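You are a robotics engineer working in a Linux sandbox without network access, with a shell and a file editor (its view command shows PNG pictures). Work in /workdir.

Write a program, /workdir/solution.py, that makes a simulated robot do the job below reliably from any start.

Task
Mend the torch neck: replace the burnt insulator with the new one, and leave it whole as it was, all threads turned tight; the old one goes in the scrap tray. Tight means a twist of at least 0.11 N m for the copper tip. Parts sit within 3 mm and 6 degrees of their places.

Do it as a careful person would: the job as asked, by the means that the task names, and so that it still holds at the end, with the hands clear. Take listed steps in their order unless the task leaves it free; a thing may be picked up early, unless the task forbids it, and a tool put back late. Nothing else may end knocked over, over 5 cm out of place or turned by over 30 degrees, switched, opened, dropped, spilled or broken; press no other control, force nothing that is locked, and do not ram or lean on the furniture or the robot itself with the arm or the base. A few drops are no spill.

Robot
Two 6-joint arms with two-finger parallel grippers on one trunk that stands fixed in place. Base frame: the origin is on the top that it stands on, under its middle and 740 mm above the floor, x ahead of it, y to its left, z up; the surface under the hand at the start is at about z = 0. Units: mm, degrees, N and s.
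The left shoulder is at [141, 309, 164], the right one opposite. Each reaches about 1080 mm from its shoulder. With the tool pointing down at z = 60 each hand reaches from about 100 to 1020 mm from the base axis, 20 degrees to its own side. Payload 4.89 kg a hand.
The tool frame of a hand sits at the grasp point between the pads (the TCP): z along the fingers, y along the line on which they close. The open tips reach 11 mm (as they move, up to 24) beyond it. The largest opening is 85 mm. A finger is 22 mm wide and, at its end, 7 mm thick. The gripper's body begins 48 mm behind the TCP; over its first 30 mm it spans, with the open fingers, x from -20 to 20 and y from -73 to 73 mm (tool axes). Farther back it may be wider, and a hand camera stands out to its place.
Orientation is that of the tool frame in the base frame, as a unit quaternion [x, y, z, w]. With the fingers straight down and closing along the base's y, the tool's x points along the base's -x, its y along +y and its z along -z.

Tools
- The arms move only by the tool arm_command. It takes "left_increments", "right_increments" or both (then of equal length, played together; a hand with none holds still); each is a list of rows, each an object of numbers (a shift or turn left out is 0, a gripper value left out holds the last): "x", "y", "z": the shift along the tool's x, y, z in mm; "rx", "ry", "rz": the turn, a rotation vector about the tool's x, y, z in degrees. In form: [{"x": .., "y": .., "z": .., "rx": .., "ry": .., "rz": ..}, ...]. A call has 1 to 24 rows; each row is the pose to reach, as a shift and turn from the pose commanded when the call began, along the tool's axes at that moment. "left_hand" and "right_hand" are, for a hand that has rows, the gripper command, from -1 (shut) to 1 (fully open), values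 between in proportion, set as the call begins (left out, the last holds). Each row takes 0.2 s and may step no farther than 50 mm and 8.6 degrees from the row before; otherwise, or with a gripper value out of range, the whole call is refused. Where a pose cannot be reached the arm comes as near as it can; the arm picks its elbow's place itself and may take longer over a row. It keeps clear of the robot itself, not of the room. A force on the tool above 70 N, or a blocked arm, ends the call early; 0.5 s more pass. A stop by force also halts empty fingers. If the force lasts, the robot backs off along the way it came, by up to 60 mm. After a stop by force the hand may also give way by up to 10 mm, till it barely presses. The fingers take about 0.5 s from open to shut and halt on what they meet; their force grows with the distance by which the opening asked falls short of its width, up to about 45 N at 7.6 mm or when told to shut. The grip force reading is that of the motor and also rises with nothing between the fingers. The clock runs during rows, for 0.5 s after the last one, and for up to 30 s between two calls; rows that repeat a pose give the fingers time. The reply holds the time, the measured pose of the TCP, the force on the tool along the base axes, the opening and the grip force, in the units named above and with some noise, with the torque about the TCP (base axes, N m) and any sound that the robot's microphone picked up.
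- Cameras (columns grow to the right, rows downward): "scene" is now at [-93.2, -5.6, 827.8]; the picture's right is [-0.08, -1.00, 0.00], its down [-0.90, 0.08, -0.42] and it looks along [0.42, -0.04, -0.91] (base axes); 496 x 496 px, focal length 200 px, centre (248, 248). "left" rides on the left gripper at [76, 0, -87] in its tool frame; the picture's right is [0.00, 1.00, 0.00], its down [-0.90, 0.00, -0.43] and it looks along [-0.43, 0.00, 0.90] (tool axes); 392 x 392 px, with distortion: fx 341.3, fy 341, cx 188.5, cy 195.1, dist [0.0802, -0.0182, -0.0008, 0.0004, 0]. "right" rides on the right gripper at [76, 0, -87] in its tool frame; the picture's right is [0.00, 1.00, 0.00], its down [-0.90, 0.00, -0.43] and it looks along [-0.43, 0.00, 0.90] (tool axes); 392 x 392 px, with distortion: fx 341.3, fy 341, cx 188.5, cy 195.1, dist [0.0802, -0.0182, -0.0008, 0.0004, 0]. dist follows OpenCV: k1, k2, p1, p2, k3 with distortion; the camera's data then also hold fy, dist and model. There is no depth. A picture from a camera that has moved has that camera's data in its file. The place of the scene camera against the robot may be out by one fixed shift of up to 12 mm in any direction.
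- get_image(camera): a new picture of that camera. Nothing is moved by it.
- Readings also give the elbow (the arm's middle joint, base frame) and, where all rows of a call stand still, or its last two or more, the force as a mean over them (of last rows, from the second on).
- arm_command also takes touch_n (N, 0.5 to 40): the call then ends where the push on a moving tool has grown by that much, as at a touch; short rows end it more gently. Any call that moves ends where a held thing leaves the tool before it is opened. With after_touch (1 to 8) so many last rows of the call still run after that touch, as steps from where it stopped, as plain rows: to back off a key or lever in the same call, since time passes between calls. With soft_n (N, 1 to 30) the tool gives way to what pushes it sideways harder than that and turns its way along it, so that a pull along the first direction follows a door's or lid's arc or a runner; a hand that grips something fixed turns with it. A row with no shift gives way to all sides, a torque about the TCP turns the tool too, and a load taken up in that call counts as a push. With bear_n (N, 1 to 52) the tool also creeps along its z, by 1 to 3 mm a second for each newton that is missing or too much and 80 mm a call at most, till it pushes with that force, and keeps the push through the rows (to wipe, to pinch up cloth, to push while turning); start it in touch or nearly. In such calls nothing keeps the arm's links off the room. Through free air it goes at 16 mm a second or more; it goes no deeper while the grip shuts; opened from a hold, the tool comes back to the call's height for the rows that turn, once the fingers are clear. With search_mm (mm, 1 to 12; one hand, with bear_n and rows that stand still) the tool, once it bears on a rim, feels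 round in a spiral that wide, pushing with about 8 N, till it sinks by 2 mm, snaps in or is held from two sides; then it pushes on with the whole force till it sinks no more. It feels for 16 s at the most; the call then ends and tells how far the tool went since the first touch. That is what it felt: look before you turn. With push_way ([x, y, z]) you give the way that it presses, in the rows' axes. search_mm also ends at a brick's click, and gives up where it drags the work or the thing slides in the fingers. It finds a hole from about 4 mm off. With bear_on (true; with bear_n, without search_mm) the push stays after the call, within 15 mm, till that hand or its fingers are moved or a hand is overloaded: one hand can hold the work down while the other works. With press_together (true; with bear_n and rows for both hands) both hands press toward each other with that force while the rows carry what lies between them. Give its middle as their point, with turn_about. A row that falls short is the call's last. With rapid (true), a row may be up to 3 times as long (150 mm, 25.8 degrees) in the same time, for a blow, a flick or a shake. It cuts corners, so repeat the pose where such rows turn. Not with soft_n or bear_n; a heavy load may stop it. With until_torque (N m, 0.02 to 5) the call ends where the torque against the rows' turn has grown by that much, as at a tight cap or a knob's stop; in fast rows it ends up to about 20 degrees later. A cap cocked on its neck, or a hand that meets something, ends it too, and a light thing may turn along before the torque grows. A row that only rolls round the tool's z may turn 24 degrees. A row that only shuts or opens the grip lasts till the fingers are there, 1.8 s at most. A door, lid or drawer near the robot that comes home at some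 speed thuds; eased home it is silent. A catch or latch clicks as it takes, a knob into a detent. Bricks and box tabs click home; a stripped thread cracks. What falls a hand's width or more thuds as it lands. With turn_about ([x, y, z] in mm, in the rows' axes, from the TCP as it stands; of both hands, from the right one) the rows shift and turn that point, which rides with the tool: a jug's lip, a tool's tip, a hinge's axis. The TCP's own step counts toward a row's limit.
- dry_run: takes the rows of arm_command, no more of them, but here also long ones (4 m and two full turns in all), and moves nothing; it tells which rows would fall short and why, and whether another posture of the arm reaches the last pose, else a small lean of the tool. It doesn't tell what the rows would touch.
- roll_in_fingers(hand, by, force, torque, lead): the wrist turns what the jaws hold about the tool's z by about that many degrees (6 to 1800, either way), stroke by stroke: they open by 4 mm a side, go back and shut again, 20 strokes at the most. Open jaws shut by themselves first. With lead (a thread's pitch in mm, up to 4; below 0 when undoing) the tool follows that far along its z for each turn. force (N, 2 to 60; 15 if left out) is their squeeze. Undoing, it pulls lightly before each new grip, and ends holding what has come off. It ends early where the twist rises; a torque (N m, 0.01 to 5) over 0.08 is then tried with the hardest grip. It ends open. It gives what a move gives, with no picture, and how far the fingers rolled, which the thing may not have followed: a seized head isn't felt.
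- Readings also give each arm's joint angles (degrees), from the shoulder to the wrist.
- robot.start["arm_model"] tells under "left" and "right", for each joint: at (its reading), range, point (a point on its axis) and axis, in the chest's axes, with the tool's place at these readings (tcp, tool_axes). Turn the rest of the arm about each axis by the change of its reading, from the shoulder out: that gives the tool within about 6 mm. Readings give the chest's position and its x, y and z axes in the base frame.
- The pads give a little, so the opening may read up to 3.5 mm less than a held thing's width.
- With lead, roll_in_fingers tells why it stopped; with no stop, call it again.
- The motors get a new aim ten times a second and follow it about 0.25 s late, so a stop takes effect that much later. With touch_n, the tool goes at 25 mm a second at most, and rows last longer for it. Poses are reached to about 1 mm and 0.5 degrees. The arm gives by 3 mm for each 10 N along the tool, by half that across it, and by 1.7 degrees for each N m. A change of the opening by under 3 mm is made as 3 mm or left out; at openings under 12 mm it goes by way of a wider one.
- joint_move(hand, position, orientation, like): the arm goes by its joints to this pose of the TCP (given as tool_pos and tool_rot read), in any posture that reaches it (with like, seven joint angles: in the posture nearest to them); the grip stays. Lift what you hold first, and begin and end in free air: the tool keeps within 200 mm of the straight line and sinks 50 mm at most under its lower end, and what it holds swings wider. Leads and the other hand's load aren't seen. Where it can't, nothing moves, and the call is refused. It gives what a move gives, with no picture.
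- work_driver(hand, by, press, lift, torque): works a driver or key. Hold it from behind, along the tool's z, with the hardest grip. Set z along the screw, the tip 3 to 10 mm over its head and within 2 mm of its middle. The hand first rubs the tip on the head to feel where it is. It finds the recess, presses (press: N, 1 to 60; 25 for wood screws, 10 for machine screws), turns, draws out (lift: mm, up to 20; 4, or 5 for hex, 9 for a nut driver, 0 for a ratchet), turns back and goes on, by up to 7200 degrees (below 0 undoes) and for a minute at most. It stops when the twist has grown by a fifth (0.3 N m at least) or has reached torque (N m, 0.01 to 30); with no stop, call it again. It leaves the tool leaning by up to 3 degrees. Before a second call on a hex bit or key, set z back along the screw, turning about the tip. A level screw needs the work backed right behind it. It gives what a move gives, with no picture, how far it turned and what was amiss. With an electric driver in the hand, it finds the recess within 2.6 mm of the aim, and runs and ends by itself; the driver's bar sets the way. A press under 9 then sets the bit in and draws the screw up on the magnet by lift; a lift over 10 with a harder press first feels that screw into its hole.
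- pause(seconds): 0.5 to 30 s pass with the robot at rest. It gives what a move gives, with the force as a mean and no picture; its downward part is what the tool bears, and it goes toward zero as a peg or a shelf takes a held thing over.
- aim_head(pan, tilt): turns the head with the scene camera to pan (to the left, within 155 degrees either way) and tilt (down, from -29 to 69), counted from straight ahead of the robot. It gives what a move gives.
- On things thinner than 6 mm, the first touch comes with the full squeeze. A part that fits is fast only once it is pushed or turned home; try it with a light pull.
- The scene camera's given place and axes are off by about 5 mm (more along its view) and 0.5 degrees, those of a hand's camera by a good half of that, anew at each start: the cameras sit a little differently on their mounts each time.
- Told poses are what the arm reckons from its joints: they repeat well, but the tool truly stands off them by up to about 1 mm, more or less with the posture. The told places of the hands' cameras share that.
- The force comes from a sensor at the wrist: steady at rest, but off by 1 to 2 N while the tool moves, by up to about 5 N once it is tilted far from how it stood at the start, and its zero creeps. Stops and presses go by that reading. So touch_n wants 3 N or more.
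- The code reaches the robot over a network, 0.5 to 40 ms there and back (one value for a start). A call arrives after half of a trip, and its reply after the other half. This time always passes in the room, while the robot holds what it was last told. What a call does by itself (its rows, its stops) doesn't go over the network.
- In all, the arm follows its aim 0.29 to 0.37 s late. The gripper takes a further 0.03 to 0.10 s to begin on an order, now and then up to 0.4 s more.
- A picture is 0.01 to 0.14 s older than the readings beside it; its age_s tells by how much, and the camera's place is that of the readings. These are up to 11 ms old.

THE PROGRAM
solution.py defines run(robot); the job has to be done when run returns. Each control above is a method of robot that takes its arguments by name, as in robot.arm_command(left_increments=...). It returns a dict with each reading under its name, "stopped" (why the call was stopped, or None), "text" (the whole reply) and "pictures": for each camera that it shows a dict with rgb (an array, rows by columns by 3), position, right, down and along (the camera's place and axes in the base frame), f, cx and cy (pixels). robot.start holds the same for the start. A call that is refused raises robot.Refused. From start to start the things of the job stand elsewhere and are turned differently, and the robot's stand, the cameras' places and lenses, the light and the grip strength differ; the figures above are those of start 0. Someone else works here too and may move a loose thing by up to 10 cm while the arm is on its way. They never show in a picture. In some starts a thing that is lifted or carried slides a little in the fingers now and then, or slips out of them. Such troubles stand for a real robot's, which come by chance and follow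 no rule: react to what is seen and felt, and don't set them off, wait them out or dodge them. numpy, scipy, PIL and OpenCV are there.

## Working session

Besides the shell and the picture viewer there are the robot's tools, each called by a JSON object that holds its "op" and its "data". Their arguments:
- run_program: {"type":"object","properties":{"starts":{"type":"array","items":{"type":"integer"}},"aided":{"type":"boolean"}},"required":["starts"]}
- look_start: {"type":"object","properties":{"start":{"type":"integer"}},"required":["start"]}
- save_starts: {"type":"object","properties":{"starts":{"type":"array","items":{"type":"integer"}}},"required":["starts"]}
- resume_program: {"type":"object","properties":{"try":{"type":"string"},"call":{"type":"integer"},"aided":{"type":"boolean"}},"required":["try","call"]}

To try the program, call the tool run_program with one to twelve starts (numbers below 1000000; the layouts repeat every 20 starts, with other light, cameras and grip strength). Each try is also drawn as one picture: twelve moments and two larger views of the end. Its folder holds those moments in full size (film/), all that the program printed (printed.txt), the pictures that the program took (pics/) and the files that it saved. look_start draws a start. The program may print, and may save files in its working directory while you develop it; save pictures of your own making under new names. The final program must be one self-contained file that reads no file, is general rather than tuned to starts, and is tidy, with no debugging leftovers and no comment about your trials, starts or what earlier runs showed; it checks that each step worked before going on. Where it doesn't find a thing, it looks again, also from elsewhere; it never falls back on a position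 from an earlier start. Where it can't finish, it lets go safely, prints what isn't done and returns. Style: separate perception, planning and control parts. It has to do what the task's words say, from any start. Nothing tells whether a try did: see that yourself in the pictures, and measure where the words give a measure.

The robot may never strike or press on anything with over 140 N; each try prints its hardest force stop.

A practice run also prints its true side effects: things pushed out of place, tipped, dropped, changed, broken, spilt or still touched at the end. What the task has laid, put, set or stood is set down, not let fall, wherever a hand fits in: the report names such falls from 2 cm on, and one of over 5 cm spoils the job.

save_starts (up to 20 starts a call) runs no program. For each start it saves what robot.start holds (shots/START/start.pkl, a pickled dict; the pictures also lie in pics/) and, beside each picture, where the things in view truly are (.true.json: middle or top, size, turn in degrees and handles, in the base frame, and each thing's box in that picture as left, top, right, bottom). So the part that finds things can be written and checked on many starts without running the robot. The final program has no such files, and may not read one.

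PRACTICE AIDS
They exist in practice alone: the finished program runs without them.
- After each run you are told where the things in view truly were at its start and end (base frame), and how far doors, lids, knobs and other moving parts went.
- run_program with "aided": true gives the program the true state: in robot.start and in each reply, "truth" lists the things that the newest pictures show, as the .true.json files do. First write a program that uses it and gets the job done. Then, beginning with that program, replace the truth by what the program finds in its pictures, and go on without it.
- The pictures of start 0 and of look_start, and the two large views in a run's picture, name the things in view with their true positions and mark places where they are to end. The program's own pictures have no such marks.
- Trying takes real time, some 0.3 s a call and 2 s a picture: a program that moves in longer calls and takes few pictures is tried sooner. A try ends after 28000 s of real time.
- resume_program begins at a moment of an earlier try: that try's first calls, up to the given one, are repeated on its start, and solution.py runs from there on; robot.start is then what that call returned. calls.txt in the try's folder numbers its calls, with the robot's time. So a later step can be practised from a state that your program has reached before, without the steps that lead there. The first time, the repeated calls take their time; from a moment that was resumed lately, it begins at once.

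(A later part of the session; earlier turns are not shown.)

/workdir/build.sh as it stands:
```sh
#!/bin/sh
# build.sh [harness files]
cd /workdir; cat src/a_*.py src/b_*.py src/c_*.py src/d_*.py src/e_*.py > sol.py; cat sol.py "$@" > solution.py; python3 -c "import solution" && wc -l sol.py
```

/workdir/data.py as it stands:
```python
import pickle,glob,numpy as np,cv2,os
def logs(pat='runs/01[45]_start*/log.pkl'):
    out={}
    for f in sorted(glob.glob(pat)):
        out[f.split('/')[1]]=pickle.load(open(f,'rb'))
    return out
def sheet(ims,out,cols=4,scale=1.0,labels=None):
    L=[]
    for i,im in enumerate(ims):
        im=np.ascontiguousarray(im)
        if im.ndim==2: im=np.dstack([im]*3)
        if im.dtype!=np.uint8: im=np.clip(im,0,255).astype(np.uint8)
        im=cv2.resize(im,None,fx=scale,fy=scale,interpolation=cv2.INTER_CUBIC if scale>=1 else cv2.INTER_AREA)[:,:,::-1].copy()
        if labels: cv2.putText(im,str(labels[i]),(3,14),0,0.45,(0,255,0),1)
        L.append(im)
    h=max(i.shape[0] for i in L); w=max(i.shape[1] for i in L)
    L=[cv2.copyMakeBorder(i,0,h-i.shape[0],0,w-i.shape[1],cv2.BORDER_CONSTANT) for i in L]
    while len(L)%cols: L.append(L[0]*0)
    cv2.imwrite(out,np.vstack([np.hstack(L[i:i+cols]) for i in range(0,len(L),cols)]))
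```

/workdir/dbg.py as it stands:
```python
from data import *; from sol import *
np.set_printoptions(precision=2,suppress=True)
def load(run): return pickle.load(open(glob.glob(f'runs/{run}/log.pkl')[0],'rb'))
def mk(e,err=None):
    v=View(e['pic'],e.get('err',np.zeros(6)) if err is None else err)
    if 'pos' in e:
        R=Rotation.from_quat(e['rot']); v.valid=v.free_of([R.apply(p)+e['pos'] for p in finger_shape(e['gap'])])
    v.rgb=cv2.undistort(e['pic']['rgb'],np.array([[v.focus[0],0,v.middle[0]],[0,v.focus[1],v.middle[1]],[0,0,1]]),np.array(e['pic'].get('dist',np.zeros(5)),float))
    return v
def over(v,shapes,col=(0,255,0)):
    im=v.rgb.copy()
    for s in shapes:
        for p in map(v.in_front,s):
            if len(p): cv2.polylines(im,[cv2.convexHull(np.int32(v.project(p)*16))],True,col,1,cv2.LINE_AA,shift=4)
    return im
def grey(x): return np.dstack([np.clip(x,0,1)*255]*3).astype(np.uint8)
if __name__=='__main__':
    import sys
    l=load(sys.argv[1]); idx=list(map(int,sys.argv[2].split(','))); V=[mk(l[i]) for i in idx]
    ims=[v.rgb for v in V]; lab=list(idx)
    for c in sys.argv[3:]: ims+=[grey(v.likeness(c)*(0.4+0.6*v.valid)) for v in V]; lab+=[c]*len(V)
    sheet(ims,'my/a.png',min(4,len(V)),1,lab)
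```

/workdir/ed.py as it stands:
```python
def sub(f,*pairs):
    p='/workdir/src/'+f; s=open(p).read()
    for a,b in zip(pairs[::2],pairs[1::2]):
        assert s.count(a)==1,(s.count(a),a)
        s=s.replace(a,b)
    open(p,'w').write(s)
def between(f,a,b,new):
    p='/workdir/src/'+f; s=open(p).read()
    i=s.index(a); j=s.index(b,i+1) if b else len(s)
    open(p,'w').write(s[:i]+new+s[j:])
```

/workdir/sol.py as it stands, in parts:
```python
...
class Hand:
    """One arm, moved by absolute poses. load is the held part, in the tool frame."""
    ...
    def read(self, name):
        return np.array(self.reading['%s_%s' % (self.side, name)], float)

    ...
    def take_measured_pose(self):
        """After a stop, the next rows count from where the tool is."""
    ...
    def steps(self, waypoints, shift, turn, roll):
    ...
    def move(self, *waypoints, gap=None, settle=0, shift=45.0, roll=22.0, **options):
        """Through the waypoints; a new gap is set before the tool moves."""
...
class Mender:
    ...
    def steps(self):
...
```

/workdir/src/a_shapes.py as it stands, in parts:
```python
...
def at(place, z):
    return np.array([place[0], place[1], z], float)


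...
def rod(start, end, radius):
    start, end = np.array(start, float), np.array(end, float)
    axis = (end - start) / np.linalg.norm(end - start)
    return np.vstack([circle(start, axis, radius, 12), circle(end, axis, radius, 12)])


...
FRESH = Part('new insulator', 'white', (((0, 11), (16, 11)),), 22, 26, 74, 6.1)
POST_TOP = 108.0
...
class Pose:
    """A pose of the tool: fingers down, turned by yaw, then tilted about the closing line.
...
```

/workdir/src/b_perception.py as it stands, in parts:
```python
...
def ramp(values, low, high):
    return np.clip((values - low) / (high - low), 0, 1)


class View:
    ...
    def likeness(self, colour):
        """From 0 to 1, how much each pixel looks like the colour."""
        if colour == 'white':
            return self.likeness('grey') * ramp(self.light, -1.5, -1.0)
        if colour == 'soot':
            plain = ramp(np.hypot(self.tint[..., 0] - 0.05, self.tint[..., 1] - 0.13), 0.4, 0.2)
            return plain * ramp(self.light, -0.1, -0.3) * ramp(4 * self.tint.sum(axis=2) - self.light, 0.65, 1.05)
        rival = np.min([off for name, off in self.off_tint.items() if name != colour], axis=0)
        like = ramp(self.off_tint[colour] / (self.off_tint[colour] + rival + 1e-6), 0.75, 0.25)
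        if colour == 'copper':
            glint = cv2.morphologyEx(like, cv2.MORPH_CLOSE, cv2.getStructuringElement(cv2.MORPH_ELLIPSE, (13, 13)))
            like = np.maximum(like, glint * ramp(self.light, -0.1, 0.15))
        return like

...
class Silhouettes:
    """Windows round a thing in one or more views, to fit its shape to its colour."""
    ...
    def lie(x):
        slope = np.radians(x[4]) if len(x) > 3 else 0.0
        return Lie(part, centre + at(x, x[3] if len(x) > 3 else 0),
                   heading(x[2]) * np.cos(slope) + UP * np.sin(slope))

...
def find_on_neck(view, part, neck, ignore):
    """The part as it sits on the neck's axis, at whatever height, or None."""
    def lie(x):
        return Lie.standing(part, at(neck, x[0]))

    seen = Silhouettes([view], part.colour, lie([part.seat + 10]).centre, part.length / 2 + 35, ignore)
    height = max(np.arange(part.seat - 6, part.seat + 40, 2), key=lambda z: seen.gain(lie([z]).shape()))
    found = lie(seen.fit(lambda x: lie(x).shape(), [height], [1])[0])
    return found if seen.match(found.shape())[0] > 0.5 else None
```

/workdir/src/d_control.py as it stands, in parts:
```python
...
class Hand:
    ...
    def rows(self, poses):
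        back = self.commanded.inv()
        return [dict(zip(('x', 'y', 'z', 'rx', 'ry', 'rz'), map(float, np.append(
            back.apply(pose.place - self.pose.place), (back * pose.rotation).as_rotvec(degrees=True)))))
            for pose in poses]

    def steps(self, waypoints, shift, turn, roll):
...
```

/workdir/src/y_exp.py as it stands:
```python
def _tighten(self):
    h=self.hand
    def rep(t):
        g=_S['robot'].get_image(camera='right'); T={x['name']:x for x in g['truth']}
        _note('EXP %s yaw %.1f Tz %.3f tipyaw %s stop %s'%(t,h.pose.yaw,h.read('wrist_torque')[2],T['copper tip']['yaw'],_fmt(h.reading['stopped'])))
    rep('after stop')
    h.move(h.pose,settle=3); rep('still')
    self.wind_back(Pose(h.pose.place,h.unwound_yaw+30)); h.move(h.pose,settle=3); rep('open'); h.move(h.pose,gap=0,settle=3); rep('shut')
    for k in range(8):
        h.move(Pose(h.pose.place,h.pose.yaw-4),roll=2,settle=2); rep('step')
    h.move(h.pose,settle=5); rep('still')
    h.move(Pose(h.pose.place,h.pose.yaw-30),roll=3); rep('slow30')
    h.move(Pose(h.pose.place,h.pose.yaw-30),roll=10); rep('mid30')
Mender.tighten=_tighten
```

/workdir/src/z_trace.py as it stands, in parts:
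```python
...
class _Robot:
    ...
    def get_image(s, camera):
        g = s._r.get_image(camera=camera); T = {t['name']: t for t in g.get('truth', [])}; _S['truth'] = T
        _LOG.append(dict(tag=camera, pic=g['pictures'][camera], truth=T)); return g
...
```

```bash
cd /workdir; ls runs | tail -8; for s in 2; do echo == $s; tail -60 runs/017_start$s/trace.txt | cut -c1-200; done; for s in 12 0; do echo == $s; cut -c1-200 runs/017_start$s/trace.txt; done
```

```text
015_start5
015_start7
015_start8
015_start9
016_start2
017_start0
017_start12
017_start2
== 2
 259.5   search(new insulator,[157.   43.2   8. ])
 259.5   search -> . 
 263.4   look #28 <[157.   43.2  62. ] y150 t0>
 263.4   find_part(new insulator,([157.   43.2   8. ],130)) -> <insulator [154.   41.9   8. ] up> err [-1.  -0.1  0. ] tilt 0 yaw 93.0
 263.4  sight -> <insulator [154.   41.9   8. ] up> 
 263.4  take(<insulator [154.   41.9   8. ] up>,G<[154.   41.9  26. ] y150 t0> w22 g42)
 267.2   feel_down(26.00,5) -> False at [154.3  42.2  26. ] F [0.3 0.1 0.9] Tz 0.01 gap 42.3
 269.3   look #29 <[153.4  41.3  26. ] y150 t0>
 269.3   find_again(<insulator [154.   41.9   8. ] up>) -> <insulator [153.5  42.2   8. ] up> err [-1.5  0.2  0. ] tilt 0 yaw 93.0
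 270.4   grip(<insulator [154.   41.9   8. ] up>,22) -> True at [153.1  41.2  26.1] F [ 0.  -0.3  1.2] Tz 0.00 gap 22.0
 270.4  take -> True 
 270.4  slide_on(new insulator)
 277.8   feel_down(94.09,5) -> True at [254.7  95.5 100.2] F [0.3 0.  1.4] Tz -0.02 gap 22.0
 278.8   feel_down(94.09) -> True at [254.6  95.5 100.2] F [ 0.2 -0.1  1.2] Tz 0.00 gap 22.0
 281.5   look #30 <[254.6  95.5 136. ] y150 t0>
 281.5   find_on_neck(new insulator,[255.   95.4]) -> None 
 281.5  slide_on -> False 
 281.5  sight(new insulator)
 281.5   search(new insulator,[254.4  95.3 135.9])
 281.5   search -> . 
 285.1   look #31 <[254.4  95.3 250. ] y0 t0>
 285.1   find_on_neck(new insulator,[255.   95.4]) -> <insulator [255.   95.4  85. ] up> err [0.  0.4 3. ] tilt 0 yaw 94.0
 287.8   look #32 <[255.   95.4 139. ] y-15 t0>
 287.8   find_on_neck(new insulator,[255.   95.4]) -> None 
 291.6   look #33 <[255.  -74.6 380. ] y0 t0>
 291.6   find_on_neck(new insulator,[255.   95.4]) -> <insulator [255.   95.4  84.7] up> err [0.  0.4 2.7] tilt 0 yaw 94.0
 295.4   look #34 <[255.   95.4 138.7] y-15 t0>
 295.4   find_on_neck(new insulator,[255.   95.4]) -> None 
 298.8   look #35 <[255.  225.4 380. ] y0 t0>
 298.8   find_on_neck(new insulator,[255.   95.4]) -> <insulator [255.   95.4  88.4] up> err [0.  0.4 6.4] tilt 0 yaw 94.0
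 302.6   look #36 <[255.   95.4 142.4] y-15 t0>
 302.6   find_on_neck(new insulator,[255.   95.4]) -> None 
 306.6   look #37 <[425.   35.4 380. ] y0 t0>
 306.6   find_on_neck(new insulator,[255.   95.4]) -> None 
 306.6   find_part(new insulator) -> None 
 308.8   look #38 <[ 425.  -164.6  380. ] y0 t0>
 308.8   find_on_neck(new insulator,[255.   95.4]) -> None 
 308.8   find_part(new insulator) -> None 
 315.2   look #39 <[255.   95.4 380. ] y180 t0>
 315.2   find_on_neck(new insulator,[255.   95.4]) -> None 
 315.2   find_part(new insulator) -> None 
 318.9   look #40 <[315.  255.4 380. ] y90 t0>
 318.9   find_on_neck(new insulator,[255.   95.4]) -> None 
 318.9   find_part(new insulator) -> None 
 325.4   look #41 <[315.  -64.6 380. ] y-90 t0>
 325.4   find_on_neck(new insulator,[255.   95.4]) -> None 
 325.4   find_part(new insulator) -> None 
 329.1   look #42 <[455.  245.4 380. ] y0 t0>
 329.1   find_on_neck(new insulator,[255.   95.4]) -> None 
 329.1   find_part(new insulator) -> None 
 332.8   look #43 <[295.   35.4 380. ] y90 t0>
 332.8   find_on_neck(new insulator,[255.   95.4]) -> None 
 332.8   find_part(new insulator) -> None 
 339.5   look #44 <[295.  155.4 380. ] y-90 t0>
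 339.5   find_on_neck(new insulator,[255.   95.4]) -> None 
 339.5   find_part(new insulator) -> <insulator [ 489.4 -394.2   11. ] lying 18 slope 0> err [ 234.4 -489.2  -71. ] tilt 0 yaw 94.0
 345.3   look #45 <[ 489.4 -394.2   96. ] y-90 t0>
 347.7   look #46 <[ 489.4 -394.2   96. ] y15 t0>
 347.7   find_part(new insulator,([ 489.4 -394.2   11. ],130)) -> None 
 347.7 hands_clear()
== 12
   7.9 find_stand() -> [252.9  42.6] 
  13.5 look #1 <[252.9  42.6 290. ] y0 t0>
  16.6 look #2 <[252.2  44.7 190. ] y90 t0>
  19.9 look #3 <[252.2  44.7 190. ] y-90 t0>
  22.5 look #4 <[252.2  44.7 190. ] y0 t0>
  22.5 calibrate() -> ([-0.3  0.2  2.4  0.4 -0.2 -0.1],[254.8  45.5]) 
  22.5 find_stand_turn([254.8  45.5]) -> 0.57 
  26.2 look #5 <[ 254.8 -124.5  380. ] y0 t0>
  28.9 look #6 <[254.8 175.5 380. ] y0 t0>
  31.3 look #7 <[424.8 -14.5 380. ] y0 t0>
  31.3 find_block(white,60,(8000,400000),0.50,([254.8  45.5],550)) -> [604.3 240.7 266.5] 
  31.3 find_block(red,14,(2000,25000),0.70) -> [328.9 -92.9 137.9] 
  31.3 find_rack() -> [350.6 236.3  89.9] 
  31.3 find_part(new insulator) -> <insulator [301.2  72.7  19. ] lying -177 slope 0> err [175.2  64.7  11. ] tilt 0 yaw 146.0
  31.3 find_part(new insulator) -> <insulator [302.8  63.9  19. ] lying 89 slope 0> err [176.8  55.9  11. ] tilt 0 yaw 146.0
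  31.3 find_part(new insulator) -> None 
  35.1 look #8 <[ 424.8 -214.5  380. ] y0 t0>
  35.1 find_block(white,60,(8000,400000),0.50,([254.8  45.5],550)) -> [603.9 240.4 267.1] 
  35.1 find_block(red,14,(2000,25000),0.70) -> [328.  -92.  137.9] 
  35.1 find_rack() -> [350.6 236.3  89.9] 
  35.1 find_part(new insulator) -> <insulator [301.2  72.7  19. ] lying -177 slope 0> err [175.2  64.7  11. ] tilt 0 yaw 146.0
  35.1 find_part(new insulator) -> <insulator [302.8  63.9  19. ] lying 89 slope 0> err [176.8  55.9  11. ] tilt 0 yaw 146.0
  35.1 find_part(new insulator) -> None 
  35.1 find_part(new insulator) -> None 
  43.6 look #9 <[254.8  45.5 380. ] y180 t0>
  43.6 find_block(white,60,(8000,400000),0.50,([254.8  45.5],550)) -> [603.9 240.4 267.1]  cpu 1.4
  43.6 find_block(red,14,(2000,25000),0.70) -> [329.2 -92.3 138.5] 
  43.6 find_rack() -> [350.6 236.3  89.9] 
  43.6 find_part(new insulator) -> <insulator [301.2  72.7  19. ] lying -177 slope 0> err [175.2  64.7  11. ] tilt 0 yaw 146.0
  43.6 find_part(new insulator) -> <insulator [302.8  63.9  19. ] lying 89 slope 0> err [176.8  55.9  11. ] tilt 0 yaw 146.0
  43.6 find_part(new insulator) -> None 
  43.6 find_part(new insulator) -> None 
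  43.6 find_part(new insulator) -> <insulator [123.6   6.8   8. ] up> err [-2.4 -1.2  0. ] tilt 0 yaw 146.0
  43.6 bring(copper nozzle)
  43.6  lift_off(<nozzle [254.8  45.5 109. ] up>)
  43.6   take(<nozzle [254.8  45.5 109. ] up>,G<[254.8  45.5 118. ] y180 t0> w28 g48)
  53.1    feel_down(118.00,5) -> False at [254.8  46.  118.3] F [0.  0.  0.3] Tz 0.05 gap 48.0
  56.4    grip(<nozzle [254.8  45.5 109. ] up>,28) -> True at [254.8  45.3 118.6] F [ 0.1 -2.3  2. ] Tz 0.01 gap 27.9
  56.4   take -> True 
  57.9   !! heard: pop <[254.6  45.8 142. ] y180 t0> Tz 0.00
  59.0  lift_off -> True 
  59.0  park(copper nozzle)
  59.0   standing_place([254.8  45.5]) -> <[344.9 100.   44.6] y180 t0> 
  59.0   set_down(<[344.9 100.   44.6] y180 t0>)
  64.3    feel_down(36.60) -> True at [344.5 100.5  44.2] F [-0.3  0.2  1. ] Tz 0.03 gap 27.9
  67.2   set_down -> <nozzle [344.5 100.5  35. ] up> 
  67.2   look #10 <[344.5 100.5 116. ] y180 t0>
  67.2   find_again(<nozzle [344.5 100.5  35. ] up>) -> <nozzle [344.6 100.8  35. ] up> err [-0.4  0.8  0. ] tilt 0 yaw -90.0
  67.2  park -> True 
  67.2 bring(copper tip)
  67.2  unscrew(<tip [254.8  45.5 121. ] up>)
  69.4   take(<tip [254.8  45.5 121. ] up>,G<[254.8  45.5 134. ] y-98 t0> w15 g25)
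  69.4 hands_clear()
== 0
   6.3 find_stand() -> [157.2 146.5] 
  11.6 look #1 <[157.2 146.5 290. ] y0 t0>
  14.5 look #2 <[159.6 143.7 190. ] y90 t0>
  17.8 look #3 <[159.6 143.7 190. ] y-90 t0>
  20.3 look #4 <[159.6 143.7 190. ] y0 t0>
  20.3 calibrate() -> ([ 0.2 -2.3 -1.4 -0.5 -0.2 -0.1],[154.8 145. ]) 
  20.3 find_stand_turn([154.8 145. ]) -> -0.44 
  23.9 look #5 <[190. -25. 380.] y0 t0>
  26.5 look #6 <[190. 275. 380.] y0 t0>
  28.8 look #7 <[324.8  85.  380. ] y0 t0>
  28.8 find_block(white,60,(8000,400000),0.50,([154.8 145. ],550)) -> [505.5 314.7 268.4] 
  28.8 find_block(red,14,(2000,25000),0.70) -> [169.9 -89.3 168. ] 
  28.8 find_rack() -> [248.1 334.1  89.8] 
  28.8 find_part(new insulator) -> <insulator [249.8  41.9   8. ] up> err [-1.2 -1.1  0. ] tilt 0 yaw -107.0
  28.8 bring(copper nozzle)
  28.8  lift_off(<nozzle [154.8 145.  109. ] up>)
  28.8   take(<nozzle [154.8 145.  109. ] up>,G<[154.8 145.  118. ] y0 t0> w28 g48)
  36.9    feel_down(118.00,5) -> False at [155.  145.6 118.2] F [-0.5 -0.4 -0.3] Tz 0.00 gap 48.0
  40.6    grip(<nozzle [154.8 145.  109. ] up>,28) -> True at [154.9 144.9 118.8] F [-0.6 -0.3  2.5] Tz 0.02 gap 28.1
  40.6   take -> True 
  42.3   !! heard: pop <[154.4 144.9 142. ] y0 t0> Tz 0.00
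  43.4  lift_off -> True 
  43.4  park(copper nozzle)
  43.4   standing_place([154.8 145. ]) -> <[149.9  40.1  44.8] y150 t0> 
  43.4   set_down(<[149.9  40.1  44.8] y150 t0>)
  53.4    feel_down(36.80) -> True at [149.6  40.1  44.4] F [0.6 0.2 0.6] Tz 0.04 gap 28.1
  56.2   set_down -> <nozzle [149.7  40.   35. ] up> 
  56.2   look #8 <[149.6  40.1 116. ] y150 t0>
  56.2   find_again(<nozzle [149.7  40.   35. ] up>) -> <nozzle [148.4  39.6  35. ] up> err [-1.6 -0.4  0. ] tilt 0 yaw 60.0
  56.2  park -> True 
  56.2 bring(copper tip)
  56.2  unscrew(<tip [154.8 145.  121. ] up>)
  58.4   take(<tip [154.8 145.  121. ] up>,G<[154.8 145.  134. ] y-83 t0> w15 g25)
  58.4 hands_clear()
```

```bash
cd /workdir; python3 dbg.py 017_start2 30,31,32,33 white; grep -n "dry_run" runs/017_start0/calls.txt | tail -5 | cut -c1-900; tail -5 runs/017_start0/calls.txt | cut -c1-600
```

```text
28:28 30.0 s dry_run
36:36 43.4 s dry_run
37:37 43.5 s dry_run
46:46 56.3 s dry_run
48:48 58.4 s dry_run
45 56.2 s get_image
46 56.3 s dry_run
47 58.4 s arm_command
48 58.4 s dry_run
49 59.6 s arm_command
```

View /workdir/my/a.png

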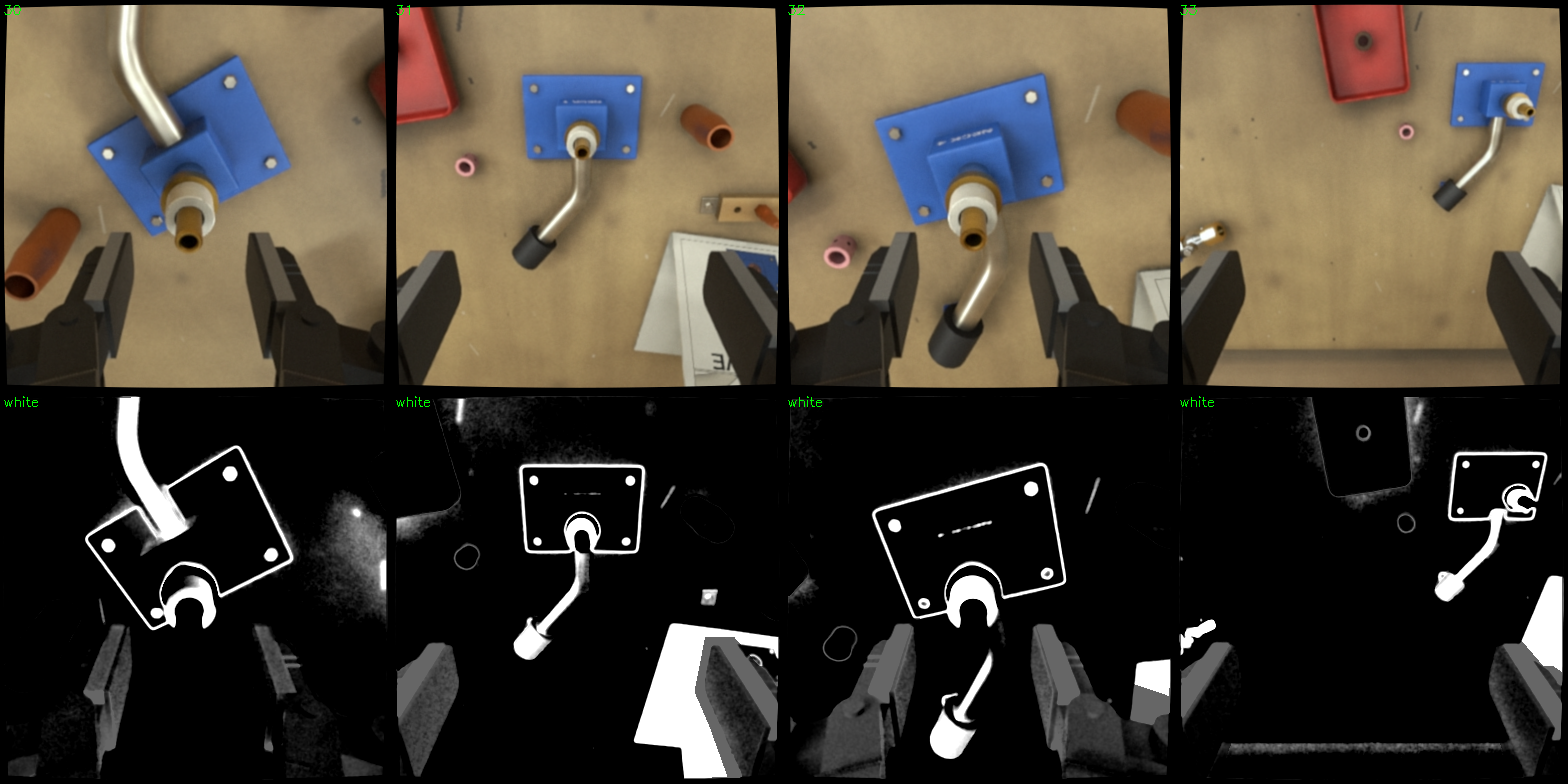

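```bash
cd /workdir; cat > src/x_dry.py <<'EOF'
def _m(robot):
    h=Hand(robot,'right'); h.move(Pose(np.array([255.,45,300])),Pose(np.array([255.,45,300]),180),settle=2)
    print(h.read('joint angles'))
    for yaw in (20,-10,-60,-98):
      for st in (60,20):
        rows=h.rows(h.steps([Pose(np.array([255.,45,300]),yaw),Pose(np.array([255.,45,200]),yaw)],400,st,st))
        try: print(yaw,st,len(rows),robot.dry_run(right_increments=rows)['text'][:260])
        except Exception as e: print(yaw,st,'refused',e)
_main=_m
EOF
./build.sh src/z_trace.py src/x_dry.py
```

```text
1413 sol.py
```

{"op": "run_program", "data": {"starts": [12], "aided": true}}

```text
start 12: the program ran to its end; ended at 5 s after 9 calls; force stops 0; side effects: none; picture: runs/018_start12/film.png
truly, at the start (base frame, mm): copper nozzle middle [255.0, 45.0, 109.0], turned -90.0 degrees; neck scrap top [329.0, -92.0, 4.0], turned -42.0 degrees; leaflet middle [600.0, 236.0, 133.0], turned -94.0 degrees; ball valve lever middle [476.0, -399.0, 48.0], turned to 0.0 degrees (shut 90.0, open 0.0); ball valve middle [470.0, -385.0, 22.0], turned -65.0 degrees; scrap tray middle [329.0, -92.0, 14.0], turned -42.0 degrees
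truly, at the end (base frame, mm): new insulator middle [126.0, 8.0, 8.0], turned 146.0 degrees; copper tip middle [255.0, 45.0, 121.0], turned -90.0 degrees; copper nozzle middle [255.0, 45.0, 109.0], turned -90.0 degrees; neck scrap top [329.0, -92.0, 4.0], turned -42.0 degrees; leaflet middle [600.0, 236.0, 133.0], turned -94.0 degrees; scrap tray middle [329.0, -92.0, 14.0], turned -42.0 degrees
truly, parts that move: ball valve lever turns from 90 (shut) to 0 (open) degrees: 0 at the start, 0 to 0 on the way, 0 at the end
[  51.9   -0.4    0.    97.3   96.9   90.1 -128.1]
20 60 4 every row is in reach
20 20 9 every row is in reach
-10 60 5 right hand would fall short: row 4, 5 (row 4: joint 6 at its end (1 is at the shoulder); short by 1.0 mm and 122.0 degrees; another posture of the arm reaches the last pose)
-10 20 11 right hand would fall short: row 10, 11 (row 10: joint 6 at its end (1 is at the shoulder); short by 1.0 mm and 122.0 degrees; another posture of the arm reaches the last pose)
-60 60 5 right hand would fall short: row 4, 5 (row 4: joint 6 at its end (1 is at the shoulder); short by 1.0 mm and 73.0 degrees; another posture of the arm reaches the last pose)
-60 20 13 right hand would fall short: row 10, 11, 12, 13 (row 10: joint 6 at its end (1 is at the shoulder); short by 2.0 mm and 112.0 degrees; another posture of the arm reaches the last pose)
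-98 60 6 right hand would fall short: row 4, 5, 6 (row 4: joint 6 at its end (1 is at the shoulder); short by 1.0 mm and 91.0 degrees; another posture of the arm reaches the last pose)
-98 20 15 right hand would fall short: row 10, 11, 12, 13, 14, 15 (row 10: joint 6 at its end (1 is at the shoulder); short by 2.0 mm and 114.0 degrees; another posture of the arm reaches the last pose)
real 6 sim 5
```

```bash
cd /workdir; cat > e1.py <<'EOF'
from ed import *
sub('d_control.py','''        back = self.commanded.inv()
        return [dict(zip(('x', 'y', 'z', 'rx', 'ry', 'rz'), map(float, np.append(
            back.apply(pose.place - self.pose.place), (back * pose.rotation).as_rotvec(degrees=True)))))
            for pose in poses]
''','''        """The poses as increments; the rotation vectors run on without a jump past half a turn."""
        back, rows, turn = self.commanded.inv(), [], np.zeros(3)
        for pose in poses:
            short = (back * pose.rotation).as_rotvec(degrees=True)
            other = short * (1 - 360 / max(np.linalg.norm(short), 1e-9))
            turn = min(short, other, key=lambda vector: np.linalg.norm(vector - turn))
            values = np.append(back.apply(pose.place - self.pose.place), turn)
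            rows.append(dict(zip(('x', 'y', 'z', 'rx', 'ry', 'rz'), map(float, values))))
        return rows
''')
sub('b_perception.py','''            return self.likeness('grey') * ramp(self.light, -1.5, -1.0)
''','''            like = np.float32(self.likeness('grey') * ramp(self.light, -1.5, -1.0))
            return cv2.morphologyEx(like, cv2.MORPH_OPEN, cv2.getStructuringElement(cv2.MORPH_CROSS, (3, 3)))
''','''    seen = Silhouettes([view], part.colour, lie([part.seat + 10]).centre, part.length / 2 + 35, ignore)
''','''    if part.seat + part.length < POST_TOP:
        ignore = ignore + [rod(at(neck, part.seat + part.length), at(neck, POST_TOP), 5)]
    seen = Silhouettes([view], part.colour, lie([part.seat + 10]).centre, part.length / 2 + 35, ignore)
''')
EOF
python3 e1.py; ./build.sh src/z_trace.py src/y_exp.py; cat > t3.py <<'EOF'
from dbg import *
l=load('017_start2')
for i in range(30,45):
    v=mk(l[i]); r=find_on_neck(v,FRESH,np.array([255,95.4]),[]); print(i, r and r.foot)
EOF
python3 t3.py
```

```text
1421 sol.py
30 [255.    95.4   75.22]
31 [255.    95.4   76.94]
32 [255.    95.4   75.22]
33 [255.    95.4   76.73]
34 [255.   95.4  75. ]
35 None
36 [255.    95.4   74.94]
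37 None
38 None
39 None
40 None
41 None
42 None
43 None
44 None
```

{"op": "run_program", "data": {"starts": [0,12,13,14], "aided": true}}

```text
start 0: the program ran to its end; ended at 338 s after 254 calls; force stops 0; side effects: none; picture: runs/019_start0/film.png
truly, at the start (base frame, mm): copper nozzle middle [155.0, 145.0, 109.0], turned -90.0 degrees; neck scrap top [172.0, -90.0, 4.0], turned 168.0 degrees; leaflet middle [507.0, 315.0, 133.0], turned -92.0 degrees
truly, at the end (base frame, mm): copper nozzle middle [155.0, 145.0, 109.0], turned -90.0 degrees; burnt insulator middle [170.0, -89.0, 12.0], turned -90.0 degrees; neck scrap top [172.0, -90.0, 4.0], turned 168.0 degrees; scrap tray middle [172.0, -90.0, 14.0], turned 168.0 degrees; ball valve lever middle [376.0, -299.0, 48.0], turned to 0.0 degrees (shut 90.0, open 0.0); ball valve middle [370.0, -285.0, 22.0], turned -65.0 degrees
truly, parts that move: ball valve lever turns from 90 (shut) to 0 (open) degrees: 0 at the start, 0 to 0 on the way, 0 at the end
The neck is mended and the burnt insulator lies in the scrap tray.
real 401 sim 338

start 12: the program ran to its end; ended at 285 s after 244 calls; force stops 0; side effects: none; picture: runs/019_start12/film.png
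truly, at the start (base frame, mm): copper nozzle middle [255.0, 45.0, 109.0], turned -90.0 degrees; neck scrap top [329.0, -92.0, 4.0], turned -42.0 degrees; leaflet middle [600.0, 236.0, 133.0], turned -94.0 degrees; ball valve lever middle [476.0, -399.0, 48.0], turned to 0.0 degrees (shut 90.0, open 0.0); ball valve middle [470.0, -385.0, 22.0], turned -65.0 degrees; scrap tray middle [329.0, -92.0, 14.0], turned -42.0 degrees
truly, at the end (base frame, mm): new insulator middle [126.0, 8.0, 8.0], turned 146.0 degrees; gas diffuser middle [150.0, 70.0, 9.0], turned 150.0 degrees; copper nozzle middle [346.0, 100.0, 35.0], turned -90.0 degrees; neck scrap top [329.0, -92.0, 4.0], turned -42.0 degrees; scrap tray middle [329.0, -92.0, 14.0], turned -42.0 degrees
truly, parts that move: ball valve lever turns from 90 (shut) to 0 (open) degrees: 0 at the start, 0 to 0 on the way, 0 at the end
Stopped at fitting the new insulator: the new insulator could not be picked up.
Not done: fitting the new insulator; fitting the diffuser; screwing the tip in tight; pushing the nozzle on; checking the scrap tray.
real 302 sim 285

start 13: the program ran to its end; ended at 254 s after 190 calls; force stops 0; side effects: none; picture: runs/019_start13/film.png
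truly, at the start (base frame, mm): new insulator middle [160.0, 57.0, 8.0], turned -85.0 degrees; copper nozzle middle [305.0, 145.0, 109.0], turned -90.0 degrees; neck scrap top [335.0, -96.0, 4.0], turned 78.0 degrees; leaflet middle [562.0, 268.0, 133.0], turned -76.0 degrees; scrap tray middle [335.0, -96.0, 14.0], turned 78.0 degrees
truly, at the end (base frame, mm): new insulator middle [305.0, 145.0, 82.0], turned -85.0 degrees; gas diffuser middle [306.0, 145.0, 99.0], turned -120.0 degrees; copper tip middle [305.0, 145.0, 126.0], turned 92.0 degrees; copper nozzle middle [209.0, 145.0, 35.0], turned -113.0 degrees; burnt insulator middle [336.0, -96.0, 12.0], turned -135.0 degrees; neck scrap top [335.0, -96.0, 4.0], turned 78.0 degrees; leaflet middle [562.0, 268.0, 133.0], turned -76.0 degrees; scrap tray middle [335.0, -96.0, 14.0], turned 78.0 degrees
truly, parts that move: ball valve lever turns from 90 (shut) to 0 (open) degrees: 0 at the start, 0 to 0 on the way, 0 at the end
Stopped at screwing the tip in tight: the right arm was held up: it fell short.
Not done: screwing the tip in tight; pushing the nozzle on; checking the scrap tray.
real 280 sim 254

start 14: the program ran to its end; ended at 372 s after 269 calls; force stops 0; side effects: none; picture: runs/019_start14/film.png
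truly, at the start (base frame, mm): copper nozzle middle [305.0, 145.0, 109.0], turned -90.0 degrees; neck scrap top [398.0, 20.0, 4.0], turned -17.0 degrees; leaflet middle [545.0, 378.0, 133.0], turned -92.0 degrees; scrap tray middle [398.0, 20.0, 14.0], turned -17.0 degrees; ball valve lever middle [526.0, -298.0, 48.0], turned to 0.0 degrees (shut 90.0, open 0.0)
truly, at the end (base frame, mm): copper nozzle middle [305.0, 145.0, 109.0], turned -90.0 degrees; burnt insulator middle [400.0, 20.0, 12.0], turned -89.0 degrees; neck scrap top [398.0, 20.0, 4.0], turned -17.0 degrees; scrap tray middle [398.0, 20.0, 14.0], turned -17.0 degrees; ball valve lever middle [526.0, -298.0, 48.0], turned to 0.0 degrees (shut 90.0, open 0.0); ball valve middle [520.0, -285.0, 22.0], turned -65.0 degrees; leaflet middle [545.0, 378.0, 133.0], turned -92.0 degrees
truly, parts that move: ball valve lever turns from 90 (shut) to 0 (open) degrees: 0 at the start, 0 to 0 on the way, 0 at the end
The neck is mended and the burnt insulator lies in the scrap tray.
real 447 sim 372
```

```bash
cd /workdir; for s in 0 14; do echo == $s; sed -n '/ screw_in(/,$p' runs/019_start$s/trace.txt | cut -c1-190; done
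```

```text
== 0
 220.1  screw_in(copper tip)
 229.1   feel_down(134.30) -> True at [154.5 144.6 139.5] F [ 0.5 -0.2  1.1] Tz 0.01 gap 14.8
 233.5   holds_fast(<[154.5 144.6 138.7] y217 t0>,<[154.5 144.6 137.7] y-83 t0>) -> True at [155.  144.4 138.5] F [ 4.3  1.4 -7.1] Tz 0.02 gap 14.8
 233.5   run_down(216.90)
 242.2    !!  <[154.8 144.9 138.4] y-83 t0> Tz 0.02
 250.1    !!  <[154.8 144.9 137.4] y-83 t0> Tz 0.03
 257.9    !!  <[154.8 144.9 136.3] y-83 t0> Tz 0.00
 265.8    !!  <[154.8 144.9 135.3] y-83 t0> Tz 0.01
 273.6    !!  <[154.8 144.9 134.2] y-83 t0> Tz 0.01
 279.5    !! stopped in row 6 (right hand): the torque grew by the amount asked; the commanded pose is now the measured one <[154.8 145.3 134.5] y157 t0> Tz -0.05
 279.5    EXP after stop yaw 156.6 Tz -0.050 tipyaw 165.0 stop stopped in row 6 (right hand): the torque grew by the amount asked; the commanded pose is 
 280.9    EXP still yaw 156.6 Tz 0.000 tipyaw 165.0 stop None
 284.2    EXP open yaw 97.0 Tz -0.010 tipyaw 165.0 stop None
 286.0    EXP shut yaw 97.0 Tz 0.010 tipyaw 165.0 stop None
 287.4    EXP step yaw 93.0 Tz 0.040 tipyaw 162.0 stop None
 288.9    EXP step yaw 89.0 Tz 0.070 tipyaw 158.0 stop None
 290.3    EXP step yaw 85.0 Tz 0.100 tipyaw 154.0 stop None
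 291.8    EXP step yaw 81.0 Tz 0.090 tipyaw 153.0 stop None
 293.2    EXP step yaw 77.0 Tz 0.060 tipyaw 153.0 stop None
 294.7    EXP step yaw 73.0 Tz 0.100 tipyaw 152.0 stop None
 296.1    EXP step yaw 69.0 Tz 0.100 tipyaw 151.0 stop None
 297.6    EXP step yaw 65.0 Tz 0.100 tipyaw 150.0 stop None
 299.4    EXP still yaw 65.0 Tz 0.110 tipyaw 150.0 stop None
 302.0    EXP slow30 yaw 35.0 Tz 0.150 tipyaw 148.0 stop None
 303.5    EXP mid30 yaw 5.0 Tz 0.130 tipyaw 148.0 stop None
 305.9  screw_in -> True 
 305.9 bring(copper nozzle)
 305.9  sight(copper nozzle)
 305.9   search(copper nozzle,[164.9 249.6  35. ])
 305.9   search -> . 
 308.6   look #23 <[164.9 249.6 116. ] y0 t0>
 308.6   find_part(copper nozzle,([164.9 249.6  35. ],130)) -> <nozzle [164.3 249.7  35. ] up> err [-0.7  0.7  0. ] tilt 0 yaw -90.0
 308.6  sight -> <nozzle [164.3 249.7  35. ] up> 
 308.6  take(<nozzle [164.3 249.7  35. ] up>,G<[164.3 249.7  44. ] y0 t0> w28 g48)
 313.8   feel_down(44.00,5) -> False at [163.1 249.9  44.5] F [-0.3 -0.8  0.2] Tz 0.02 gap 48.4
 314.8   look #24 <[165.5 249.4  44. ] y0 t0>
 314.8   find_again(<nozzle [164.3 249.7  35. ] up>) -> <nozzle [165.8 249.7  35. ] up> err [0.8 0.7 0. ] tilt 0 yaw -90.0
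 316.5   grip(<nozzle [164.3 249.7  35. ] up>,28) -> True at [164.  249.9  44.4] F [ 0.1 -0.6 -0.3] Tz 0.00 gap 28.1
 316.5  take -> True 
 316.5  push_on(copper nozzle)
 324.5   feel_down(112.40,5) -> True at [154.6 145.  137.8] F [-0.3 -1.  -2.1] Tz 0.01 gap 28.1
 328.0    !! the right tool went since the first touch: [-0.3, 0.0, -7.0] | stopped in row 2 (right hand): it sank and bears again, or is held from two sides; the commanded pose is now the m
 328.0   feel_for_hole() -> None at [154.5 144.9 131.3] F [0.2 0.6 0.2] Tz 0.01 gap 28.1
 329.7    !! heard: snap <[154.3 145.1 118.1] y1 t0> Tz 0.04
 329.7   feel_down(108.40,22) -> True at [154.3 145.1 118.1] F [ 0.1  0.4 -0.4] Tz 0.04 gap 28.1
 331.1   holds_fast() -> True at [154.3 145.1 118.1] F [ 0.5  0.2 -6.8] Tz 0.02 gap 28.1
 334.4   look #25 <[154.3 145.1 190. ] y1 t0>
 334.4   mouth_height([154.8 144.9]) -> 144.25 
 334.4  push_on -> True 
 334.4 scrap_in_tray()
 337.0  look #26 <[180.8 -89.  230. ] y1 t0>
 337.0  find_block(red,14,(2000,25000),0.70) -> [173.  -90.1 168. ] 
 337.0  find_part(burnt insulator,([173.  -90.1 168. ],80)) -> <burnt [170.2 -88.8  12. ] up> err [0.2 0.2 0. ] tilt 0 yaw -90.0
 337.0 scrap_in_tray -> True 
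 337.0 hands_clear()
== 14
 221.1  screw_in(copper tip)
 230.1   feel_down(135.30) -> True at [304.5 144.7 140.6] F [0.8 0.7 1.5] Tz 0.01 gap 14.8
 234.6   holds_fast(<[304.5 144.7 139.8] y204 t0>,<[304.5 144.7 138.8] y-96 t0>) -> True at [305.  144.7 139.6] F [ 0.3  0.9 -8.3] Tz 0.01 gap 14.8
 234.6   run_down(204.00)
 243.3    !!  <[305.8 145.3 138.4] y-96 t0> Tz 0.04
 251.0    !!  <[305.8 145.3 137.4] y-96 t0> Tz 0.03
 258.9    !!  <[305.8 145.3 136.3] y-96 t0> Tz 0.03
 266.8    !!  <[305.8 145.3 135.3] y-96 t0> Tz 0.01
 274.8    !!  <[305.8 145.3 134.2] y-96 t0> Tz 0.02
 280.9    !! stopped in row 6 (right hand): the torque grew by the amount asked; the commanded pose is now the measured one <[305.  145.4 134.2] y139 t0> Tz 0.04
 280.9    EXP after stop yaw 139.1 Tz 0.040 tipyaw 169.0 stop stopped in row 6 (right hand): the torque grew by the amount asked; the commanded pose is 
 282.4    EXP still yaw 139.1 Tz 0.050 tipyaw 171.0 stop None
 285.7    EXP open yaw 84.0 Tz 0.010 tipyaw 171.0 stop None
 287.5    EXP shut yaw 84.0 Tz 0.030 tipyaw 171.0 stop None
 289.0    EXP step yaw 80.0 Tz 0.040 tipyaw 167.0 stop None
 290.4    EXP step yaw 76.0 Tz 0.060 tipyaw 163.0 stop None
 291.9    EXP step yaw 72.0 Tz 0.080 tipyaw 159.0 stop None
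 293.3    EXP step yaw 68.0 Tz 0.150 tipyaw 155.0 stop None
 294.8    EXP step yaw 64.0 Tz 0.090 tipyaw 153.0 stop None
 296.2    EXP step yaw 60.0 Tz 0.140 tipyaw 152.0 stop None
 297.7    EXP step yaw 56.0 Tz 0.090 tipyaw 152.0 stop None
 299.1    EXP step yaw 52.0 Tz 0.110 tipyaw 152.0 stop None
 301.0    EXP still yaw 52.0 Tz 0.070 tipyaw 152.0 stop None
 303.6    EXP slow30 yaw 22.0 Tz 0.220 tipyaw 151.0 stop None
 305.1    EXP mid30 yaw -8.0 Tz 0.200 tipyaw 150.0 stop None
 307.6  screw_in -> True 
 307.6 bring(copper nozzle)
 307.6  sight(copper nozzle)
 307.6   search(copper nozzle,[329.9 250.4  35. ])
 307.6   search -> . 
 310.2   look #23 <[329.9 250.4 116. ] y-15 t0>
 310.2   find_part(copper nozzle,([329.9 250.4  35. ],130)) -> <nozzle [329.8 250.5  35. ] up> err [0.8 0.5 0. ] tilt 0 yaw -90.0
 310.2  sight -> <nozzle [329.8 250.5  35. ] up> 
 310.2  take(<nozzle [329.8 250.5  35. ] up>,G<[329.8 250.5  44. ] y-15 t0> w28 g48)
 315.4   feel_down(44.00,5) -> False at [328.1 250.6  44.8] F [0.1 0.1 1. ] Tz 0.02 gap 48.4
 317.5   look #24 <[332.1 250.5  44. ] y-15 t0>
 317.5   find_again(<nozzle [329.8 250.5  35. ] up>) -> <nozzle [330.2 250.7  35. ] up> err [1.2 0.7 0. ] tilt 0 yaw -90.0
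 319.2   grip(<nozzle [329.8 250.5  35. ] up>,28) -> True at [330.  250.5  44.7] F [0.  0.2 0.2] Tz 0.04 gap 27.3
 319.2  take -> True 
 319.2  push_on(copper nozzle)
 327.3   feel_down(112.70,5) -> True at [305.7 144.8 140.4] F [ 0.2 -0.5 -1. ] Tz 0.01 gap 27.3
 330.7    !! the right tool went since the first touch: [0.0, -0.7, -7.7] | stopped in row 2 (right hand): it sank and bears again, or is held from two sides; the commanded pose is now the m
 330.7   feel_for_hole() -> None at [305.6 144.3 131.5] F [0.2 0.7 1.3] Tz 0.00 gap 27.3
 332.5    !! heard: snap <[305.6 144.3 108.7] y-14 t0> Tz 0.02
 332.5   feel_down(108.70,22) -> False at [305.6 144.9 118.4] F [-2.7 -4.3 21.1] Tz 0.02 gap 27.3
 334.0   holds_fast() -> False at [305.6 144.8 118.4] F [-2.1 -0.1 18.7] Tz -0.02 gap 27.3
 338.1   look #25 <[305.6 144.3 190. ] y-14 t0>
 338.1   mouth_height([305.8 145.3]) -> 143.75 
 338.1  push_on -> False 
 338.1  lift_off(<nozzle [305.8 145.3 108.8] up>)
 338.1   take(<nozzle [305.8 145.3 108.8] up>,G<[305.8 145.3 117.8] y-15 t0> w28 g48)
 343.2    feel_down(117.75,5) -> False at [306.  144.9 117.8] F [0.1 0.7 0.9] Tz 0.02 gap 48.4
 346.6    grip(<nozzle [305.8 145.3 108.8] up>,28) -> True at [305.6 144.8 118.4] F [-0.5 -0.6  2.1] Tz 0.01 gap 27.3
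 346.6   take -> True 
 348.0   !! heard: pop <[305.4 144.8 141.8] y-15 t0> Tz 0.02
 349.0  lift_off -> True 
 349.0  push_on(copper nozzle)
 356.2   feel_down(112.65,5) -> True at [305.7 144.8 136.6] F [ 0.5  0.4 -3.4] Tz 0.02 gap 27.3
 361.4    !! the right tool went since the first touch: [-0.1, 0.4, -2.9] | stopped in row 2 (right hand): it sank and bears again, or is held from two sides; the commanded pose is now the m
 361.4   feel_for_hole() -> None at [305.7 145.2 130.6] F [ 0.5 -0.4  1.4] Tz 0.03 gap 27.3
 363.7    !! heard: snap <[305.8 145.  117.9] y-15 t0> Tz 0.05
 363.7   feel_down(108.65,22) -> True at [305.8 145.  117.9] F [ 0.5 -0.8  1.8] Tz 0.05 gap 27.3
 365.2   holds_fast() -> True at [305.8 145.  117.9] F [ 0.9  0.4 -5.3] Tz 0.03 gap 27.3
 368.5   look #26 <[305.8 145.  190. ] y-15 t0>
 368.5   mouth_height([305.8 145.3]) -> 144.00 
 368.5  push_on -> True 
 368.5 scrap_in_tray()
 370.6  look #27 <[408.4  18.2 230. ] y-15 t0>
 370.6  find_block(red,14,(2000,25000),0.70) -> [398.9  19.3 162.5] 
 370.6  find_part(burnt insulator,([398.9  19.3 162.5],80)) -> <burnt [400.5  19.9  12. ] up> err [ 0.5 -0.1  0. ] tilt 0 yaw -89.0
 370.6 scrap_in_tray -> True 
 370.6 hands_clear()
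```

```bash
cd /workdir; echo == 13; sed -n '/bring(copper tip)/,$p' runs/019_start13/trace.txt | tail -25| cut -c1-220; echo == 12; sed -n '/bring(new ins/,$p' runs/019_start12/trace.txt | head -30 | cut -c1-190
```

```text
== 13
 215.8   grip(<diffuser [299.6 249.6   9. ] up>,19) -> True at [299.5 249.8  26. ] F [-0.2 -0.3  0.6] Tz 0.00 gap 18.9
 215.8  take -> True 
 215.8  slide_on(gas diffuser)
 222.6   feel_down(110.00,5) -> True at [305.3 145.5 116.1] F [0.6 0.5 1.1] Tz 0.01 gap 18.9
 223.6   feel_down(110.00) -> True at [305.3 145.5 116.1] F [0.9 0.5 1. ] Tz 0.01 gap 18.9
 226.4   look #22 <[305.3 145.5 154. ] y-30 t0>
 226.4   find_on_neck(gas diffuser,[305.2 144.4]) -> <diffuser [305.2 144.4  97.1] up> err [-0.8 -0.6 -1.9] tilt 0 yaw -120.0
 226.4  slide_on -> True 
 226.4 bring(copper tip)
 226.4  sight(copper tip)
 226.4   search(copper tip,[399.8 334.5  25. ])
 226.4   search -> . 
 229.9   look #23 <[399.8 334.5  91. ] y-90 t0>
 229.9   find_part(copper tip,([399.8 334.5  25. ],130)) -> <tip [399.  333.8  25. ] up> err [ 0.  -1.2  0. ] tilt 0 yaw 95.0
 229.9  sight -> <tip [399.  333.8  25. ] up> 
 229.9  take(<tip [399.  333.8  25. ] up>,G<[399.  333.8  38. ] y-90 t0> w15 g35)
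 234.4   feel_down(38.00,5) -> False at [399.3 333.8  37.8] F [ 0.3 -0.1  0.5] Tz 0.00 gap 34.9
 234.4   look #24 <[399.  333.8  38. ] y-90 t0>
 234.4   find_again(<tip [399.  333.8  25. ] up>) -> <tip [398.9 335.7  25. ] up> err [-0.1  0.7  0. ] tilt 0 yaw 95.0
 235.5   grip(<tip [399.  333.8  25. ] up>,15) -> True at [399.3 333.8  38. ] F [0.1 0.  0.3] Tz -0.01 gap 14.8
 235.5  take -> True 
 235.5  screw_in(copper tip)
 246.1   feel_down(135.00) -> True at [304.6 145.1 140.4] F [ 0.1 -0.4  1. ] Tz 0.01 gap 14.8
 250.6   holds_fast(<[304.6 145.1 139.6] y204 t0>,<[304.6 145.1 138.6] y-96 t0>) -> False at [305.  144.2 139.4] F [ 3.6  1.5 -3.8] Tz 0.01 gap 14.8
 251.4 hands_clear()
== 12
 194.1 bring(new insulator)
 194.1  sight(new insulator)
 194.1   search(new insulator,[124.1   6.8   8. ])
 194.1   search -> . 
 201.1   look #17 <[124.1   6.8  62. ] y165 t0>
 201.1   find_part(new insulator,([124.1   6.8   8. ],130)) -> <insulator [125.9   8.1   8. ] up> err [-0.1  0.1  0. ] tilt 0 yaw 146.0
 201.1  sight -> <insulator [125.9   8.1   8. ] up> 
 201.1  take(<insulator [125.9   8.1   8. ] up>,G<[125.9   8.1  26. ] y165 t0> w22 g42)
 205.8   feel_down(26.00,5) -> False at [125.6   8.3  26.6] F [-0.8  0.3  0.3] Tz 0.02 gap 41.6
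 207.9   look #18 <[126.5   7.6  26. ] y165 t0>
 207.9   find_again(<insulator [125.9   8.1   8. ] up>) -> None 
 208.8  take -> False 
 208.8  sight(new insulator)
 208.8   search(new insulator,[125.9   8.1   8. ])
 208.8   search -> . 
 210.9   look #19 <[125.9   8.1  62. ] y165 t0>
 210.9   find_part(new insulator,([125.9   8.1   8. ],130)) -> <insulator [125.6   8.1   8. ] up> err [-0.4  0.1  0. ] tilt 0 yaw 146.0
 210.9  sight -> <insulator [125.6   8.1   8. ] up> 
 210.9  take(<insulator [125.6   8.1   8. ] up>,G<[125.6   8.1  26. ] y165 t0> w22 g42)
 215.4   feel_down(26.00,5) -> False at [126.2   8.   26.4] F [-0.2  0.   1.2] Tz 0.02 gap 41.6
 217.5   look #20 <[125.5   8.3  26. ] y165 t0>
 217.5   find_again(<insulator [125.6   8.1   8. ] up>) -> None 
 218.4  take -> False 
 218.4  sight(new insulator)
 218.4   search(new insulator,[125.6   8.1   8. ])
 218.4   search -> . 
 220.6   look #21 <[125.6   8.1  62. ] y165 t0>
 220.6   find_part(new insulator,([125.6   8.1   8. ],130)) -> <insulator [126.1   8.1   8. ] up> err [0.1 0.1 0. ] tilt 0 yaw 146.0
 220.6  sight -> <insulator [126.1   8.1   8. ] up> 
 220.6  take(<insulator [126.1   8.1   8. ] up>,G<[126.1   8.1  26. ] y165 t0> w22 g42)
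```

```bash
cd /workdir; grep -n " 279\.\| 273\." runs/019_start0/calls.txt; grep " 280\." runs/019_start14/calls.txt; python3 dbg.py 019_start12 17,18 white
cat > src/x_tight.py <<'EOF'
def _m(robot):
    h=Hand(robot,'right'); _S['hand']=h
    def rep(t):
        g=_S['robot'].get_image(camera='right'); T={x['name']:x for x in g['truth']}
        print('%s yaw %.1f Tz %.3f gf %.1f gap %.1f tip %s %s'%(t,h.pose.yaw,h.read('wrist_torque')[2],h.read('gripper_force'),h.gap,T['copper tip']['yaw'],T['copper tip']['centre'][2]))
    def rel():
        h.move(h.pose,gap=24,settle=2); rep('  released')
        h.move(Pose(h.pose.place,h.unwound_yaw+100),settle=1); h.move(h.pose,gap=0,settle=2)
    rep('start'); rel()
    h.move(Pose(h.pose.place,h.pose.yaw-40),roll=3); rep('slow40'); rel()
    h.move(Pose(h.pose.place,h.pose.yaw-60),roll=3); rep('slow60'); rel()
    h.move(Pose(h.pose.place,h.pose.yaw-120),roll=10); rep('mid120'); rel()
    h.move(Pose(h.pose.place,h.pose.yaw-200),roll=22); rep('fast200'); rel()
    for tq in (0.15,0.2,0.3):
        r=robot.roll_in_fingers(hand='right',by=90,force=60,torque=tq,lead=1.25); h.reading=r; h.take_measured_pose()
        print([l for l in r['text'].split('\n') if not l.startswith(('left','right_','chest','head','truth'))]); rep('roll %.2f'%tq)
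    h.move(h.pose,gap=0,settle=2)
    for k in range(10):
        h.move(Pose(h.pose.place,h.pose.yaw+4),roll=2); rep('back')
_main=_m
EOF
./build.sh src/z_trace.py src/x_tight.py
```

```text
190:190 273.6 s arm_command
192:192 279.5 s arm_command
193:193 279.5 s get_image
184 280.9 s arm_command
185 280.9 s get_image
1421 sol.py
```

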